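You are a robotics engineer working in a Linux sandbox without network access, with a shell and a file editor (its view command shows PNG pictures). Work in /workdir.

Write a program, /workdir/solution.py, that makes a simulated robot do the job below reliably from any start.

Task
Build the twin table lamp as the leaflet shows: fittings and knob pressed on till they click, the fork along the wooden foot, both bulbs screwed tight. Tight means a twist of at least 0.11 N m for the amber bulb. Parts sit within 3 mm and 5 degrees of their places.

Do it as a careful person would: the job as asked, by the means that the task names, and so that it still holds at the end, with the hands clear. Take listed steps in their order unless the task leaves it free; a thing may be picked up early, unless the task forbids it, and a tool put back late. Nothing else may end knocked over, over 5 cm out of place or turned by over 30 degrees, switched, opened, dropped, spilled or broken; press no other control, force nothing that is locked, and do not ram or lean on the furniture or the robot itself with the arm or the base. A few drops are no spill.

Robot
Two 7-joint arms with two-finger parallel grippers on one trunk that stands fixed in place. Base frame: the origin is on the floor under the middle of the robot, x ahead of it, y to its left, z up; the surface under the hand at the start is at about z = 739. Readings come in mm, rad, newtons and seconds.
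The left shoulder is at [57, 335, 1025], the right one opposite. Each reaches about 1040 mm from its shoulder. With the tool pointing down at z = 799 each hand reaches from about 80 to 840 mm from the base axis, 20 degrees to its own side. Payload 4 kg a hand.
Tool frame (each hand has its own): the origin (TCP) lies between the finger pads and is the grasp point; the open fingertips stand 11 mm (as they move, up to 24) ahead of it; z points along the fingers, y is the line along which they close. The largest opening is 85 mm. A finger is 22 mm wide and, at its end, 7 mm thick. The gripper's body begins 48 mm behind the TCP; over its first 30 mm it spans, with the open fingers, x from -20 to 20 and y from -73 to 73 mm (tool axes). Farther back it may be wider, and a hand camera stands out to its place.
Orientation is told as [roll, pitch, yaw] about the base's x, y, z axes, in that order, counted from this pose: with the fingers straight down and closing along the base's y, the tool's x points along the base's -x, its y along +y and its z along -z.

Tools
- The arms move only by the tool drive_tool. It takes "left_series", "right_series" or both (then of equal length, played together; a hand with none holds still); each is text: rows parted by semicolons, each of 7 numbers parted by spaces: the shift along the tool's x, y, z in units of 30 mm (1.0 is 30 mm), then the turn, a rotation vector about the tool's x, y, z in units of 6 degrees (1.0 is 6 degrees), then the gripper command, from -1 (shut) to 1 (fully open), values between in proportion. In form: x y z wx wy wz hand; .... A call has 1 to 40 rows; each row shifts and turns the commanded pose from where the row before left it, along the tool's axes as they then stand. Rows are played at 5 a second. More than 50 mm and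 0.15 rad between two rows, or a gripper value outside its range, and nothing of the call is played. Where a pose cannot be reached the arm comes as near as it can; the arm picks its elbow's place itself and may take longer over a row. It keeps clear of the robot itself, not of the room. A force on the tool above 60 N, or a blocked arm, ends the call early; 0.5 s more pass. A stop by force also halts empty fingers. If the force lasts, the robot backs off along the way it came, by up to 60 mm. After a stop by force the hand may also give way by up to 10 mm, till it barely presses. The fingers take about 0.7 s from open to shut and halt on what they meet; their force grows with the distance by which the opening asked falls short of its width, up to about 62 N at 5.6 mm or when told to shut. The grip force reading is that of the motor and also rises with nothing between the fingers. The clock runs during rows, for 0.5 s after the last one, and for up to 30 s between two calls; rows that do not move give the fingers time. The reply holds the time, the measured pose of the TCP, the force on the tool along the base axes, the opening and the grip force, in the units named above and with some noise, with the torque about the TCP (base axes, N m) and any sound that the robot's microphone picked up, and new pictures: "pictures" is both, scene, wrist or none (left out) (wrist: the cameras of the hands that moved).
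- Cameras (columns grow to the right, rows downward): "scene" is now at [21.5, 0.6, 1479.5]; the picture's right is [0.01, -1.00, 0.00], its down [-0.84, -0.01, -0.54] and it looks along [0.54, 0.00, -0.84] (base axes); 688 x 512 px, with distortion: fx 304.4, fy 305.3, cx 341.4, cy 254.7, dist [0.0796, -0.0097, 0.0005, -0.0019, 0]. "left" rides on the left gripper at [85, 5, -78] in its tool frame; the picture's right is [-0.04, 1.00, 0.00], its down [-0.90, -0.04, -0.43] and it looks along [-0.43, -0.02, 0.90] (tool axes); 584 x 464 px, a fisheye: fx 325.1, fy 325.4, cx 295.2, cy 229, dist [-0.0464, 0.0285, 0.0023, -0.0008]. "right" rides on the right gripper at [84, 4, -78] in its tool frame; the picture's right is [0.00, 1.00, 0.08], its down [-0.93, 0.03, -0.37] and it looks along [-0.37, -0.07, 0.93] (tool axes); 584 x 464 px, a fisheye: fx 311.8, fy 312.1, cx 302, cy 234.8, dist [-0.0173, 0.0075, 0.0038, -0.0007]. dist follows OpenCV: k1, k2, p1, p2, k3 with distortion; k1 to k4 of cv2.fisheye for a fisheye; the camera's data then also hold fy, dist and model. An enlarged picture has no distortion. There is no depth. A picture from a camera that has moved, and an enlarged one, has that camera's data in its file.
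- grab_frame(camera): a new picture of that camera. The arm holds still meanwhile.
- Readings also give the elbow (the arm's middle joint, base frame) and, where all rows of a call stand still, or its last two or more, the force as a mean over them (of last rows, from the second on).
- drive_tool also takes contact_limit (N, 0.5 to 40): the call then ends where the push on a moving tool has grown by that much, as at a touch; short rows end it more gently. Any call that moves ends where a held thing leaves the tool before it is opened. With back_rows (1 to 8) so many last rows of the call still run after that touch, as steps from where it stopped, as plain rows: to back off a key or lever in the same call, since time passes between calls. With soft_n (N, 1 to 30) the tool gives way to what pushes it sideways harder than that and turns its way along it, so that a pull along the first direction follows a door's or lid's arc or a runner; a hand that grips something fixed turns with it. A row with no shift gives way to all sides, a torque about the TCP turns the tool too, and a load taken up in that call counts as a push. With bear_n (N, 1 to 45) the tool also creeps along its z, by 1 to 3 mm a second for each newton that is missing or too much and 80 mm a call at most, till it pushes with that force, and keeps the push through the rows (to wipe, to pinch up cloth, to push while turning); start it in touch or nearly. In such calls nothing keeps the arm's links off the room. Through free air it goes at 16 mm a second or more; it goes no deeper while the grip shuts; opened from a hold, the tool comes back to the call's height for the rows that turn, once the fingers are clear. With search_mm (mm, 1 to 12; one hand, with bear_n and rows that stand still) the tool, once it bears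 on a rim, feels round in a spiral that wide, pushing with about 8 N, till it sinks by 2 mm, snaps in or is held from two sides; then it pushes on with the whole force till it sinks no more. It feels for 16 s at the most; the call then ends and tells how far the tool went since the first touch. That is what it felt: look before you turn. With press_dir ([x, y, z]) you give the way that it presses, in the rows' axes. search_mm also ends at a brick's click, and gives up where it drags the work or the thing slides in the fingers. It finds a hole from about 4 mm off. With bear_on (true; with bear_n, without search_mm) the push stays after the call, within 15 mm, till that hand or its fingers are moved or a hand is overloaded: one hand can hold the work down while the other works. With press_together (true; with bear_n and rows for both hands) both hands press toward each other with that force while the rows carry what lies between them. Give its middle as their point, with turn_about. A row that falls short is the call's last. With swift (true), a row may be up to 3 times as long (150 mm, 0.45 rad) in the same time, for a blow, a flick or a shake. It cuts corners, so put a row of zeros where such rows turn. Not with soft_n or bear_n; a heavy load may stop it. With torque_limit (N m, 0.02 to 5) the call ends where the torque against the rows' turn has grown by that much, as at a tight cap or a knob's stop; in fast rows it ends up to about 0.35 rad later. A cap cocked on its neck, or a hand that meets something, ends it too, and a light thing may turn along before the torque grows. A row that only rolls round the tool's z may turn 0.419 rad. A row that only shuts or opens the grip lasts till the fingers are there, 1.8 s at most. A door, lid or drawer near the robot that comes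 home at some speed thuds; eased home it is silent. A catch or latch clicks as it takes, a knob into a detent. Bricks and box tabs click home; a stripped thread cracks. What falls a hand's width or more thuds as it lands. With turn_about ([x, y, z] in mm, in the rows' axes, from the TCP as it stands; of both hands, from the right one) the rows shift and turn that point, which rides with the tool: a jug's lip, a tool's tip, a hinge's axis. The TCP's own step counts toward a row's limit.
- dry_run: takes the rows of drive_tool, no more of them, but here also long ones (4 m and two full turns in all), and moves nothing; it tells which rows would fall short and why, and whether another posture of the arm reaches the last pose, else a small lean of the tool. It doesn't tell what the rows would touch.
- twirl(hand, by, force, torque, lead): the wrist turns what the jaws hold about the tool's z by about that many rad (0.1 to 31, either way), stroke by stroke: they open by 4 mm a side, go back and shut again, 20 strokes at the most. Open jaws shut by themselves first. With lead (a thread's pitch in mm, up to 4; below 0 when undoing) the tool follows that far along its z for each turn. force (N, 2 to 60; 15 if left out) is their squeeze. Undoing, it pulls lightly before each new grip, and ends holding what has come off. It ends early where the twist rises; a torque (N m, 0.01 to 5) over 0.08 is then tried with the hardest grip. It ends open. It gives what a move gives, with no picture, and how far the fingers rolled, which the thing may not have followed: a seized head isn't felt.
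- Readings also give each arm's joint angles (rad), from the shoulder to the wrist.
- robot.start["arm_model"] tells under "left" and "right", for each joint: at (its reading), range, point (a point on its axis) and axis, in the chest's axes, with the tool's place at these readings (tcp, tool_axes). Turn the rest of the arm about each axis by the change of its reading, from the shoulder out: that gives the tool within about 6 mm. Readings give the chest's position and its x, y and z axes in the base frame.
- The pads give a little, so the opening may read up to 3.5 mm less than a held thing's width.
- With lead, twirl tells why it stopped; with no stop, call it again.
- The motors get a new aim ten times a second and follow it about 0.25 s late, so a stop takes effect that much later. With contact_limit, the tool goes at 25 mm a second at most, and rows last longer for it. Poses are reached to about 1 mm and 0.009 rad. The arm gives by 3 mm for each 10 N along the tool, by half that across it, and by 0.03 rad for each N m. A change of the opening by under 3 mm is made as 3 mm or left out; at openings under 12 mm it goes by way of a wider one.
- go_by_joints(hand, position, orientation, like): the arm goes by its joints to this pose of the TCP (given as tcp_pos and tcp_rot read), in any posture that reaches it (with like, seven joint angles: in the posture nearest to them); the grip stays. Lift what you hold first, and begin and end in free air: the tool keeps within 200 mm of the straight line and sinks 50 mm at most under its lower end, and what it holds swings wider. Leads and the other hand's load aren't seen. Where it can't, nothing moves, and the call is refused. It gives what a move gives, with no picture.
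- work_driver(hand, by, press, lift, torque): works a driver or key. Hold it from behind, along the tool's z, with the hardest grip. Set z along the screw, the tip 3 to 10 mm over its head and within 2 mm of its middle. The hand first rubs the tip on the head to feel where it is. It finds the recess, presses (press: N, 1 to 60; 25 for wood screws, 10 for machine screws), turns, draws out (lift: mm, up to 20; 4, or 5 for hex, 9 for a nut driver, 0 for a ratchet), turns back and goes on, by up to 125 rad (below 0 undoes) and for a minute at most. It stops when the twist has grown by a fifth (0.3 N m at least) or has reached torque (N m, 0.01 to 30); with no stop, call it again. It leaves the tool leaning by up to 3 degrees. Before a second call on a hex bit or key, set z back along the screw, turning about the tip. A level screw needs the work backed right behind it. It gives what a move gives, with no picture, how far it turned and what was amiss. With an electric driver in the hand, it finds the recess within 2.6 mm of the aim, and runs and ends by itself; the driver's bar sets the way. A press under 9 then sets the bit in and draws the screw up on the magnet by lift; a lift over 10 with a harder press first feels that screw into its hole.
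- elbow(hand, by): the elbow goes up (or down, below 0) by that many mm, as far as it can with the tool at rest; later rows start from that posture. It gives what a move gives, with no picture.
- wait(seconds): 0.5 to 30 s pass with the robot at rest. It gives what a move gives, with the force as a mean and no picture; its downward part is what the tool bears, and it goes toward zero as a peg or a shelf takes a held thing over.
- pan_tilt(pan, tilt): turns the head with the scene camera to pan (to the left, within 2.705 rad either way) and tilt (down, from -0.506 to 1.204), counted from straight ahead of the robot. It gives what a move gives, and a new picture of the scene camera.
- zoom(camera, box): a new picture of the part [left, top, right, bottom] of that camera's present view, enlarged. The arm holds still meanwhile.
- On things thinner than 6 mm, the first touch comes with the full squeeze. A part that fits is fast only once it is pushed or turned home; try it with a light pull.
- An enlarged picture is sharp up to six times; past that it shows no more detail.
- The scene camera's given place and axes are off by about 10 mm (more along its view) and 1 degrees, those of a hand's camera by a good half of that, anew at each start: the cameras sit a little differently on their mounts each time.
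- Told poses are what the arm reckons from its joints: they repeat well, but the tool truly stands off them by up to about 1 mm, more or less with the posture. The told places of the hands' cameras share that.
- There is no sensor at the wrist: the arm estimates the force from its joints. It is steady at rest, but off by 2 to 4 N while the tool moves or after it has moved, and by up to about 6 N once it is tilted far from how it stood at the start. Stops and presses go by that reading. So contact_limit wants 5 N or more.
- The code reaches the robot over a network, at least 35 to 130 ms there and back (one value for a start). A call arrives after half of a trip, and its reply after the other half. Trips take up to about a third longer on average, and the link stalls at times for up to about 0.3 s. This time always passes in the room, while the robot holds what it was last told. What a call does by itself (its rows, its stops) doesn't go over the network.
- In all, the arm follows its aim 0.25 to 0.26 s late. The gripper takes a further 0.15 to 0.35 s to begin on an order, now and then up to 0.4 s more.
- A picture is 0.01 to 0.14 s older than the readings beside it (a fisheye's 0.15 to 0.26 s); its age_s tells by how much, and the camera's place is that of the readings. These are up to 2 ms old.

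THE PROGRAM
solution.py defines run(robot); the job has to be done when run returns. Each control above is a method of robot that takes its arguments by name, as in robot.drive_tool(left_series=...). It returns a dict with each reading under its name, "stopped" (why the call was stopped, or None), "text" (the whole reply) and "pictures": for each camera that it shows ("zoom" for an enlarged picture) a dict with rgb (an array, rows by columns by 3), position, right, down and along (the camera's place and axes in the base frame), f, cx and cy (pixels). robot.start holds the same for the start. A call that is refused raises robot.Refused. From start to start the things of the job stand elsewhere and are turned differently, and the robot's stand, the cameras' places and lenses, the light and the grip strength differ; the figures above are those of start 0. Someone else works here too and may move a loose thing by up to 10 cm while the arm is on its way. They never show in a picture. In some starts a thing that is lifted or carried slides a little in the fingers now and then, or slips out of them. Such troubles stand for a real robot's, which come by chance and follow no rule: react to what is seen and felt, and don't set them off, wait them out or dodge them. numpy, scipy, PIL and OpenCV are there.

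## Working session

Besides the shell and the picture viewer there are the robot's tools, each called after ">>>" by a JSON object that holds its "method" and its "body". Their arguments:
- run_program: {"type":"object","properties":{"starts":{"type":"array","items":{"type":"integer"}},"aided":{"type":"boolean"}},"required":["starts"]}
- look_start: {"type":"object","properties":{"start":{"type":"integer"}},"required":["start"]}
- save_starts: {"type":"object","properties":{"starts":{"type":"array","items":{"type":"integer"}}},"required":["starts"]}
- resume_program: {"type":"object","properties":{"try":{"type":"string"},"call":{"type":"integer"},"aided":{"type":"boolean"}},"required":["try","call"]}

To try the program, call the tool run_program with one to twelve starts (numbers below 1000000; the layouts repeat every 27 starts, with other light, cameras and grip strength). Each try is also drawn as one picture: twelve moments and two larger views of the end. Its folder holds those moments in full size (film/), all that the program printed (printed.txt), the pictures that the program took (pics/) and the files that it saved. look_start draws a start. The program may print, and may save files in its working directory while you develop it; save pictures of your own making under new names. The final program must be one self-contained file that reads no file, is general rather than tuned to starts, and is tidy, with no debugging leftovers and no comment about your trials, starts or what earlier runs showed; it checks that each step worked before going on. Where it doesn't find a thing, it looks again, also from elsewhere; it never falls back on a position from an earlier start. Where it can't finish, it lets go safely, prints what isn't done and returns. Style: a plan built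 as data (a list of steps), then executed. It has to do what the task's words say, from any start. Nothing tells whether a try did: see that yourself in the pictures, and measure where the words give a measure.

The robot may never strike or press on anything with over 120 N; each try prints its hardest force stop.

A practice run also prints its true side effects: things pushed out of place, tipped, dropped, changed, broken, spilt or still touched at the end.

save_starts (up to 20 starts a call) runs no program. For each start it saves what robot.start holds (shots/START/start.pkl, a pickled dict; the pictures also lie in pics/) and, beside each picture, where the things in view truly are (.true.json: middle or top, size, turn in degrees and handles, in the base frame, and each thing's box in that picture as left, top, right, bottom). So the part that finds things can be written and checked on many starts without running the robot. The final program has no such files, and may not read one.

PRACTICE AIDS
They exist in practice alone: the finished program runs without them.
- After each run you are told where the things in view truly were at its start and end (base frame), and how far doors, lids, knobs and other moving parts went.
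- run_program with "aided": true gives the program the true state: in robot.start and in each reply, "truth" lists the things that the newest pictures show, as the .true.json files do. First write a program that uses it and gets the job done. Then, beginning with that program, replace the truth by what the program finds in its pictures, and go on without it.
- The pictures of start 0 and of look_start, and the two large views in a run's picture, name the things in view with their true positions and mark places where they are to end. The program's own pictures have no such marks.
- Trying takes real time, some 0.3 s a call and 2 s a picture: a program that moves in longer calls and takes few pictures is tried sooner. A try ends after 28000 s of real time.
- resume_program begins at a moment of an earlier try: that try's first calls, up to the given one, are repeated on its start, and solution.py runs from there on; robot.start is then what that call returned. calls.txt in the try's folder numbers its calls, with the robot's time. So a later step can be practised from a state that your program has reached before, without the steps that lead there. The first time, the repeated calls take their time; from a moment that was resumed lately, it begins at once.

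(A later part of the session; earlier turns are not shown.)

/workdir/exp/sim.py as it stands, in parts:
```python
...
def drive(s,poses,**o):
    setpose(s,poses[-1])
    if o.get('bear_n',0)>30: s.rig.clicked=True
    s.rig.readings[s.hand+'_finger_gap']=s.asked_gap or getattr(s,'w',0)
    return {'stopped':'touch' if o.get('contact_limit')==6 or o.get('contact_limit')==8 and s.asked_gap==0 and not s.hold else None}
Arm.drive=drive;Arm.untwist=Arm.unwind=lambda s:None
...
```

View /tmp/m.png

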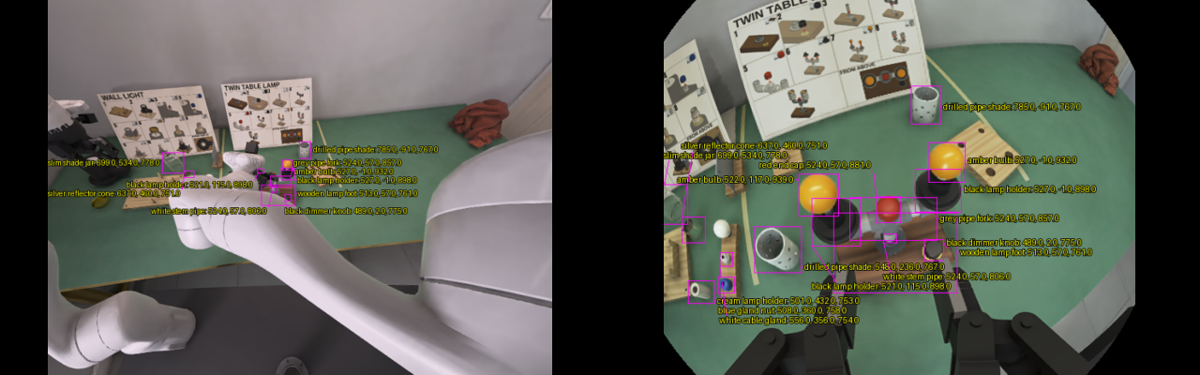

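>>> {"method": "run_program", "body": {"starts": [17,15,12]}}

```text
start 17: the program ran to its end; ended at 1387 s after 662 calls; force stops 0; side effects: none; picture: runs/040_start17/film.png
truly, at the start (base frame, mm): wooden lamp foot middle [658.0, 18.0, 761.0], turned -87.0 degrees; drilled pipe shade middle [548.0, 236.0, 767.0], turned -77.0 degrees; drilled pipe shade middle [785.0, -91.0, 767.0], turned 117.0 degrees; black dimmer knob middle [646.0, 152.0, 743.0], turned 64.0 degrees; white stem pipe middle [634.0, 242.0, 772.0], turned -126.0 degrees; grey pipe fork middle [738.0, 239.0, 779.0], turned 22.0 degrees; red end cap middle [368.0, 86.0, 744.0], turned 167.0 degrees; black lamp holder middle [459.0, -95.0, 757.0], turned -51.0 degrees; amber bulb middle [786.0, -210.0, 748.0], turned -5.0 degrees; black lamp holder middle [484.0, 78.0, 757.0], turned -171.0 degrees; amber bulb middle [570.0, -50.0, 748.0], turned -38.0 degrees; blue gland nut middle [508.0, 360.0, 758.0], turned -95.0 degrees; opal bulb middle [607.0, 351.0, 765.0], turned -95.0 degrees; white cable gland middle [556.0, 356.0, 754.0], turned -95.0 degrees; drilled parts block middle [556.0, 356.0, 746.0], turned -95.0 degrees; cream lamp holder middle [501.0, 432.0, 753.0], turned -73.0 degrees
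truly, at the end (base frame, mm): wooden lamp foot middle [658.0, 18.0, 761.0], turned -87.0 degrees; drilled pipe shade middle [548.0, 236.0, 767.0], turned -77.0 degrees; drilled pipe shade middle [785.0, -91.0, 767.0], turned 117.0 degrees; black dimmer knob middle [634.0, -37.0, 775.0], turned 36.0 degrees; white stem pipe middle [669.0, 18.0, 806.0], turned -127.0 degrees; grey pipe fork middle [669.0, 18.0, 857.0], turned -86.0 degrees; red end cap middle [670.0, 21.0, 887.0], turned -90.0 degrees; black lamp holder middle [459.0, -95.0, 757.0], turned -51.0 degrees; amber bulb middle [786.0, -210.0, 748.0], turned -5.0 degrees; black lamp holder middle [484.0, 78.0, 757.0], turned -171.0 degrees; amber bulb middle [570.0, -50.0, 748.0], turned -38.0 degrees; cream lamp holder middle [501.0, 432.0, 753.0], turned -73.0 degrees; slim shade jar middle [699.0, 534.0, 778.0], turned -103.0 degrees; blue gland nut middle [508.0, 360.0, 758.0], turned -95.0 degrees; silver reflector cone middle [637.0, 460.0, 751.0], turned 100.0 degrees; white cable gland middle [556.0, 356.0, 754.0], turned -95.0 degrees
cap: the left arm stopped short: out of reach
cap: the cap is not where it was
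cap: the cap is not where it was
cap: the cap is not where it was
cap: the cap has not clicked home
cap: the cap has not clicked home
cap: the cap is not where it was
cap: the cap is not where it was
Not done: press_on cap; press_on first holder; press_on second holder; screw_in first bulb; screw_in second bulb; set_on first shade; set_on second shade; straighten fork

start 15: the program ran to its end; ended at 1541 s after 699 calls; force stops 0; side effects: none; picture: runs/040_start15/film.png
truly, at the start (base frame, mm): wooden lamp foot middle [575.0, 91.0, 776.0], turned -100.0 degrees; drilled pipe shade middle [438.0, 147.0, 782.0], turned -162.0 degrees; drilled pipe shade middle [743.0, 337.0, 782.0], turned 154.0 degrees; black dimmer knob middle [686.0, 227.0, 757.0], turned 7.0 degrees; white stem pipe middle [527.0, 229.0, 787.0], turned -62.0 degrees; grey pipe fork middle [756.0, 156.0, 794.0], turned -122.0 degrees; red end cap middle [555.0, 374.0, 758.0], turned 50.0 degrees; black lamp holder middle [762.0, -99.0, 771.0], turned 123.0 degrees; amber bulb middle [476.0, -27.0, 762.0], turned -81.0 degrees; black lamp holder middle [665.0, -188.0, 771.0], turned -4.0 degrees; amber bulb middle [702.0, 37.0, 762.0], turned 70.0 degrees; four-hole block middle [632.0, -85.0, 758.0], turned -88.0 degrees; blue gland nut middle [545.0, 426.0, 772.0], turned -88.0 degrees; white cable gland middle [595.0, 428.0, 768.0], turned -88.0 degrees; drilled parts block middle [595.0, 428.0, 760.0], turned -88.0 degrees; opal bulb middle [648.0, 431.0, 780.0], turned -88.0 degrees
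truly, at the end (base frame, mm): wooden lamp foot middle [504.0, 41.0, 776.0], turned -101.0 degrees; drilled pipe shade middle [504.0, -19.0, 943.0], turned 168.0 degrees; drilled pipe shade middle [525.0, 98.0, 943.0], turned 74.0 degrees; black dimmer knob middle [467.0, -8.0, 790.0], turned -12.0 degrees; white stem pipe middle [515.0, 39.0, 822.0], turned -82.0 degrees; grey pipe fork middle [515.0, 39.0, 874.0], turned -101.0 degrees; red end cap middle [515.0, 39.0, 899.0], turned 65.0 degrees; black lamp holder middle [526.0, 97.0, 916.0], turned 153.0 degrees; amber bulb middle [504.0, -19.0, 952.0], turned -115.0 degrees; black lamp holder middle [504.0, -19.0, 916.0], turned 10.0 degrees; amber bulb middle [526.0, 97.0, 952.0], turned 47.0 degrees; cream lamp holder middle [526.0, 515.0, 767.0], turned -98.0 degrees; blue gland nut middle [545.0, 426.0, 772.0], turned -88.0 degrees; silver reflector cone middle [615.0, 522.0, 763.0], turned 78.0 degrees; white cable gland middle [595.0, 428.0, 768.0], turned -88.0 degrees; drilled parts block middle [595.0, 428.0, 760.0], turned -88.0 degrees
second bulb: the right arm stopped short: out of reach
first shade: the shade is not where it was
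The lamp is built.

start 12: the program ran to its end; ended at 1561 s after 687 calls; force stops 0; side effects: none; picture: runs/040_start12/film.png
truly, at the start (base frame, mm): wooden lamp foot middle [500.0, 25.0, 763.0], turned 71.0 degrees; drilled pipe shade middle [450.0, 248.0, 769.0], turned -46.0 degrees; drilled pipe shade middle [721.0, 243.0, 769.0], turned -34.0 degrees; black dimmer knob middle [542.0, -242.0, 744.0], turned 40.0 degrees; white stem pipe middle [584.0, 214.0, 774.0], turned -89.0 degrees; grey pipe fork middle [745.0, 91.0, 788.0], turned -103.0 degrees; red end cap middle [386.0, 135.0, 745.0], turned 111.0 degrees; black lamp holder middle [672.0, 117.0, 758.0], turned -125.0 degrees; amber bulb middle [743.0, -216.0, 749.0], turned -151.0 degrees; black lamp holder middle [525.0, -186.0, 758.0], turned 87.0 degrees; amber bulb middle [669.0, 23.0, 749.0], turned 116.0 degrees; blue gland nut middle [557.0, 337.0, 759.0], turned -87.0 degrees; white cable gland middle [608.0, 340.0, 755.0], turned -87.0 degrees; opal bulb middle [662.0, 343.0, 767.0], turned -87.0 degrees; drilled parts block middle [608.0, 340.0, 746.0], turned -87.0 degrees; cream lamp holder middle [519.0, 447.0, 754.0], turned -39.0 degrees
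truly, at the end (base frame, mm): wooden lamp foot middle [498.0, 24.0, 763.0], turned 70.0 degrees; drilled pipe shade middle [508.0, 85.0, 935.0], turned -61.0 degrees; drilled pipe shade middle [466.0, -30.0, 934.0], turned -4.0 degrees; black dimmer knob middle [543.0, 68.0, 778.0], turned 129.0 degrees; white stem pipe middle [487.0, 28.0, 810.0], turned -104.0 degrees; grey pipe fork middle [487.0, 28.0, 864.0], turned -110.0 degrees; red end cap middle [487.0, 28.0, 890.0], turned 95.0 degrees; black lamp holder middle [467.0, -30.0, 907.0], turned -163.0 degrees; amber bulb middle [467.0, -30.0, 944.0], turned -14.0 degrees; black lamp holder middle [508.0, 85.0, 907.0], turned 117.0 degrees; amber bulb middle [508.0, 85.0, 944.0], turned -21.0 degrees; cream lamp holder middle [519.0, 447.0, 754.0], turned -39.0 degrees; blue gland nut middle [557.0, 337.0, 759.0], turned -87.0 degrees; slim shade jar middle [748.0, 537.0, 781.0], turned -83.0 degrees; white cable gland middle [608.0, 340.0, 755.0], turned -87.0 degrees; silver reflector cone middle [696.0, 439.0, 751.0], turned 90.0 degrees
second holder: the second holder does not show in its seat
second holder: the second holder does not show in its seat
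The lamp is built.
```

```bash
cd /workdir; grep -v "fit spot_foot\|^found\|every row\|fit fit foot\|fit follow" runs/040_start17/log.txt | sed "s/'contact_limit'/cl/" | sed -n '/STEP press_on cap/,$p' | grep -v "gap 8[45]\.. J.*\] *$" | cut -c1-175 | head -64
```

```text
STEP press_on cap call 179 cpu 59
 #180 l t 350.5 [470.2 560.4 1019.3] F [1.7 -0.8 0.1] gap 0.0 J [-0.5 0.4 0.1 1.4 -0. 1.3 0.5] 
way 397 left cost 1.8 width 26 lean 8 8 [364.2 88.6 762.6] [667.5 19. 901.5]
 #182 l t 364.9 [367.3 96.4 822.4] F [0.4 -0.1 -0.4] gap 38.1 J [0.2 0.6 -0.5 2. 0.2 0.6 1.3] 
fit sight cap [183] d [4.5 0.2 -0. ] rot [0. -0. -0.] m 0.59
 #184 l t 366.5 [370.3 92.3 794.7] F [2.2 1.8 -0.7] gap 38.1 J [0.2 0.6 -0.5 2. 0.3 0.5 1.3] 
fit sight cap [185] d [-0.2 0.1 -0. ] rot [0. -0. -0.] m 0.60
 #186 l {cl: 8} t 369.8 [368.3 88.5 762.9] F [2.4 0.1 0.4] gap 38.1 J [0.3 0.7 -0.4 2. 0.3 0.4 1.2] 
 #187 l t 371.3 [368.3 88.5 763. ] F [2.5 0.2 0.2] gap 24.8 J [0.3 0.7 -0.4 2. 0.3 0.4 1.2] 
 #188 l t 373.2 [368.6 88.3 794.7] F [1.9 0.6 -0.3] gap 24.8 J [0.2 0.6 -0.5 2. 0.3 0.5 1.2] 
fit sight_load cap [189] d [0. 1.5 0.4] rot [-0. -0.1 0. ] m 0.56
 #191 l t 380.1 [604.2 52.4 942.3] F [0.4 -0.4 1.1] gap 24.8 J [0.4 0.7 -0.1 1.2 0.1 1.1 0. ] 
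fit sight_load cap [192] d [-0.3 -0.1 0. ] rot [0. -0. -0.] m 0.53
fit sight_load cap [192] d [2. 0.1 -0.7] rot [0. 13.7 0. ] m 0.55
fit sight_seat fork [193] d [0.2 -0.6 -0.2] rot [0. 0. -0.1] m 0.74
 #194 l t 382.5 [664.7 21.7 924. ] F [0.9 1.8 -0.5] gap 24.8 J [0.5 1.3 -0.1 0.1 0.1 1.9 0.1] ['left hand out of reach, approached as far as the arm can: row 6 (row 6: the arm
TROUBLE the left arm stopped short: out of reach
 #197 l t 387.0 [353.9 120.3 943.2] F [1.5 0.3 -0.1] gap 24.8 J [0.5 0.3 -0.1 1.8 0. 1.1 -0.1] 
 #199 l {cl: 12} t 390.2 [354. 120.5 894.6] F [1.5 0.9 -0.2] gap 24.8 J [0.5 0.4 -0.1 1.9 0.1 0.9 -0.1] 
 #201 l {cl: 12} t 393.6 [353.6 120.2 843.3] F [1.5 -0.5 -0.3] gap 24.8 J [0.5 0.5 -0.1 2. 0.1 0.8 -0.2] 
 #203 l {cl: 12} t 396.8 [353.6 119.6 794.7] F [1.7 1.1 -0.9] gap 24.8 J [0.5 0.6 -0.1 2. 0.1 0.6 -0.2] 
 #204 l {cl: 5} t 399.9 [353.7 119.9 765.2] F [0.8 0.5 -0.2] gap 24.8 J [0.5 0.7 -0.1 2. 0.1 0.6 -0.2] stopped in row 13 (left hand): TOUCH 
 #205 l t 401.5 [353.7 119.9 765.2] F [0.9 0.3 -0.8] gap 37.4 J [0.5 0.7 -0.1 2. 0.1 0.6 -0.2] 
 #206 l t 404.2 [359.4 116.6 827.4] F [0.5 -1.5 -1.3] gap 37.4 J [0.5 0.5 -0.1 2. 0.1 0.8 -0.2] 
 #207 l t 408.8 [469.8 560. 1019.3] F [0.6 -0.5 -0.5] gap 37.4 J [-0.4 0.4 0.2 1.4 -0.1 1.3 0.6] 
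fit update cap [251, 244] d [-3.7 1.3 -1.1] rot [-1.2 0.9 -0. ] m 0.00
way 381 left cost 1.9 width 26 lean 8 8 [347.1 120.6 762.6] [668.2 20.1 901.5]
 #264 l t 544.9 [343.1 114. 823. ] F [2.5 0.9 -0.6] gap 38.1 J [1.3 0.6 0.8 2.1 -0.4 0.7 -1.3] 
fit sight cap [265] d [2.9 -0.9 -0. ] rot [0. -0. 0.] m 0.59
 #266 l t 546.4 [347.7 116.2 794.4] F [0.9 -1. -0.1] gap 38.1 J [1.2 0.6 0.7 2.1 -0.5 0.6 -1.3] 
fit sight cap [267] d [0.3 -0.1 -0. ] rot [0. -0. 0.] m 0.57
 #268 l {cl: 8} t 549.6 [351.3 119.4 762.7] F [2.2 0. -0.2] gap 38.1 J [1.2 0.7 0.6 2.1 -0.6 0.5 -1.2] 
 #269 l t 551.4 [351.3 119.4 762.7] F [2.1 0.1 -0.2] gap 24.8 J [1.2 0.7 0.6 2.1 -0.6 0.5 -1.2] 
 #270 l t 553.3 [350.7 119.3 794.9] F [2.7 -0.7 1.8] gap 24.8 J [1.2 0.6 0.7 2.1 -0.5 0.6 -1.2] 
fit sight_load cap [271] d [-0.3 0.7 -0.3] rot [-0. -0.1 -0. ] m 0.34
fit sight_load cap [271] d [-0.2 2.7 1.5] rot [0. 12.9 -0. ] m 0.63
 #273 l t 559.1 [623.3 -59.9 944. ] F [2.9 0.5 -1. ] gap 24.8 J [0.7 1.1 0.7 0.5 -0.7 1.6 -1.7] 
fit sight_load cap [274] d [0.3 -0.2 0.3] rot [-0. -0. -0.] m 0.62
fit sight_seat fork [275] d [0.8 0.7 -0.1] rot [0. 0. -0.2] m 0.78
 #276 l t 561.8 [670. 25.1 921.7] F [1.2 1.3 0.2] gap 24.8 J [0.6 1.1 0.7 0.6 -0.7 1.6 -1.5] 
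fit sight_load cap [277] d [-0.6 0.2 -0.5] rot [0. -0.1 0. ] m 0.62
fit sight_seat fork [275, 278] d [0.7 0.4 0.2] rot [0. 0. -0.1] m 0.68
 #279 l t 563.0 [670.2 24.7 918.2] F [2.2 2.2 -0.8] gap 24.8 J [0.6 1.1 0.7 0.6 -0.7 1.6 -1.5] 
 #280 l t 564.0 [670.2 24.8 917.7] F [2.2 2.2 -0.7] gap 24.8 J [0.6 1.1 0.7 0.6 -0.7 1.6 -1.5] 
togo 15.0 side [0.2 0.2]
 #281 l {cl: 6} t 566.0 [670.4 24.3 908.1] F [2.5 0.9 0.2] gap 24.8 J [0.6 1.1 0.7 0.6 -0.7 1.6 -1.5] stopped in row 7 (left hand): TOUCH 
togo 5.4 side [-0.2 0.5]
 #283 l {'bear_n': 14} t 567.9 [670.7 24.1 905.2] F [1.3 1.8 13.1] gap 24.8 J [0.6 1.1 0.7 0.7 -0.7 1.5 -1.5] 
 #284 l {'bear_n': 22} t 569.6 [670.9 24.2 904.8] F [-1.4 2.9 22. ] gap 24.8 J [0.6 1.1 0.7 0.7 -0.7 1.5 -1.5] 
 #285 l {'bear_n': 1} t 571.4 [670.6 24.3 905.2] F [2.7 0.9 1.2] gap 24.8 J [0.6 1.1 0.7 0.6 -0.7 1.6 -1.5] 
togo 2.5 side [-0.2 0.8]
 #286 l t 573.1 [670.6 24.3 905.2] F [2. 1.1 0.2] gap 37.4 J [0.6 1.1 0.7 0.6 -0.7 1.6 -1.5] 
 #287 l t 575.9 [663.3 34.4 966.9] F [1.7 1.1 -0.6] gap 37.4 J [0.6 1. 0.7 0.5 -0.7 1.7 -1.5] 
fit leave_in_seat cap [288] d [0.6 1.8 3.7] rot [0. 0.7 -0. ] m 0.54
 #289 l t 580.0 [468.5 560.2 1019.4] F [2.1 0.3 -0.3] gap 37.4 J [-0.1 0.4 0.6 1.4 -0.3 1.3 0.8] 
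 #291 l t 584.9 [658.6 23.9 978.4] F [1.5 1. -0.3] gap 0.0 J [0.6 0.9 0.4 0.8 -0.3 1.4 0.2] 
fit sight cap [292] d [-0.5 2.1 -0. ] rot [0. 0. -0.] m 0.38
TROUBLE the cap is not where it was
 #294 l t 589.2 [470.1 560.5 1020. ] F [3.3 0.4 -0.3] gap 0.0 J [-0.1 0.4 0.6 1.5 -0.3 1.3 0.7] 
fit update cap [304, 302] d [0.4 0.7 3. ] rot [-3. 1. 0.] m 0.48
 #345 l t 704.5 [658.7 24.1 979. ] F [0.7 1.3 -0.5] gap 0.0 J [0.6 0.9 0.4 0.8 -0.3 1.4 0.2] 
fit sight cap [346] d [0.9 2.3 0. ] rot [0. 0. 0.] m 0.36
TROUBLE the cap is not where it was
 #348 l t 708.8 [470.4 560.8 1019.4] F [0.5 -0.1 -1.2] gap 0.0 J [-0.1 0.5 0.7 1.4 -0.3 1.3 0.8] 
```

```bash
cd /workdir && cat tools/ov.py | head -20; python tools/ov.py runs/040_start17 185 189 271 292; grep -n "found cap\|^bench" runs/040_start17/log.txt | head -4
```

```text
# overlay of logged fits: ov.py RUN N N ...
exec(open('/workdir/tools/dev.py').read())
ims=[]
for a in sys.argv[1:]:
    if not a.isdigit(): run=a;scale,F=pickle.load(open(run+'/fits.pkl','rb'));continue
    n=int(a);who,kind,vs,g,pose,m=[f for f in F if f[2] and f[2][-1]==n][-1]
    L=Lens();v=load(f'{run}/v{n:03d}',L);L.fix=v.d['fix'];v.screens=[(finger_shape(round(v.d['gap'])),v.d['tool'])]
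    im=overlay(v,[(SHAPES[kind].scaled(scale),pose)] if kind in SHAPES else []);cv2.putText(im,f'{run[-2:]} {n} {who} {m:.2f}',(5,20),0,.6,(255,255,0),2);ims.append(im)
mont(ims,min(len(ims),3),584 if len(ims)<3 else 500)
37:bench [658.3 17.9 734.1] 0.945
48:found cap [363.1 86.9 741.9] 0 0.41
257:found cap [348.1 122.3 742.3] 0 0.51
```

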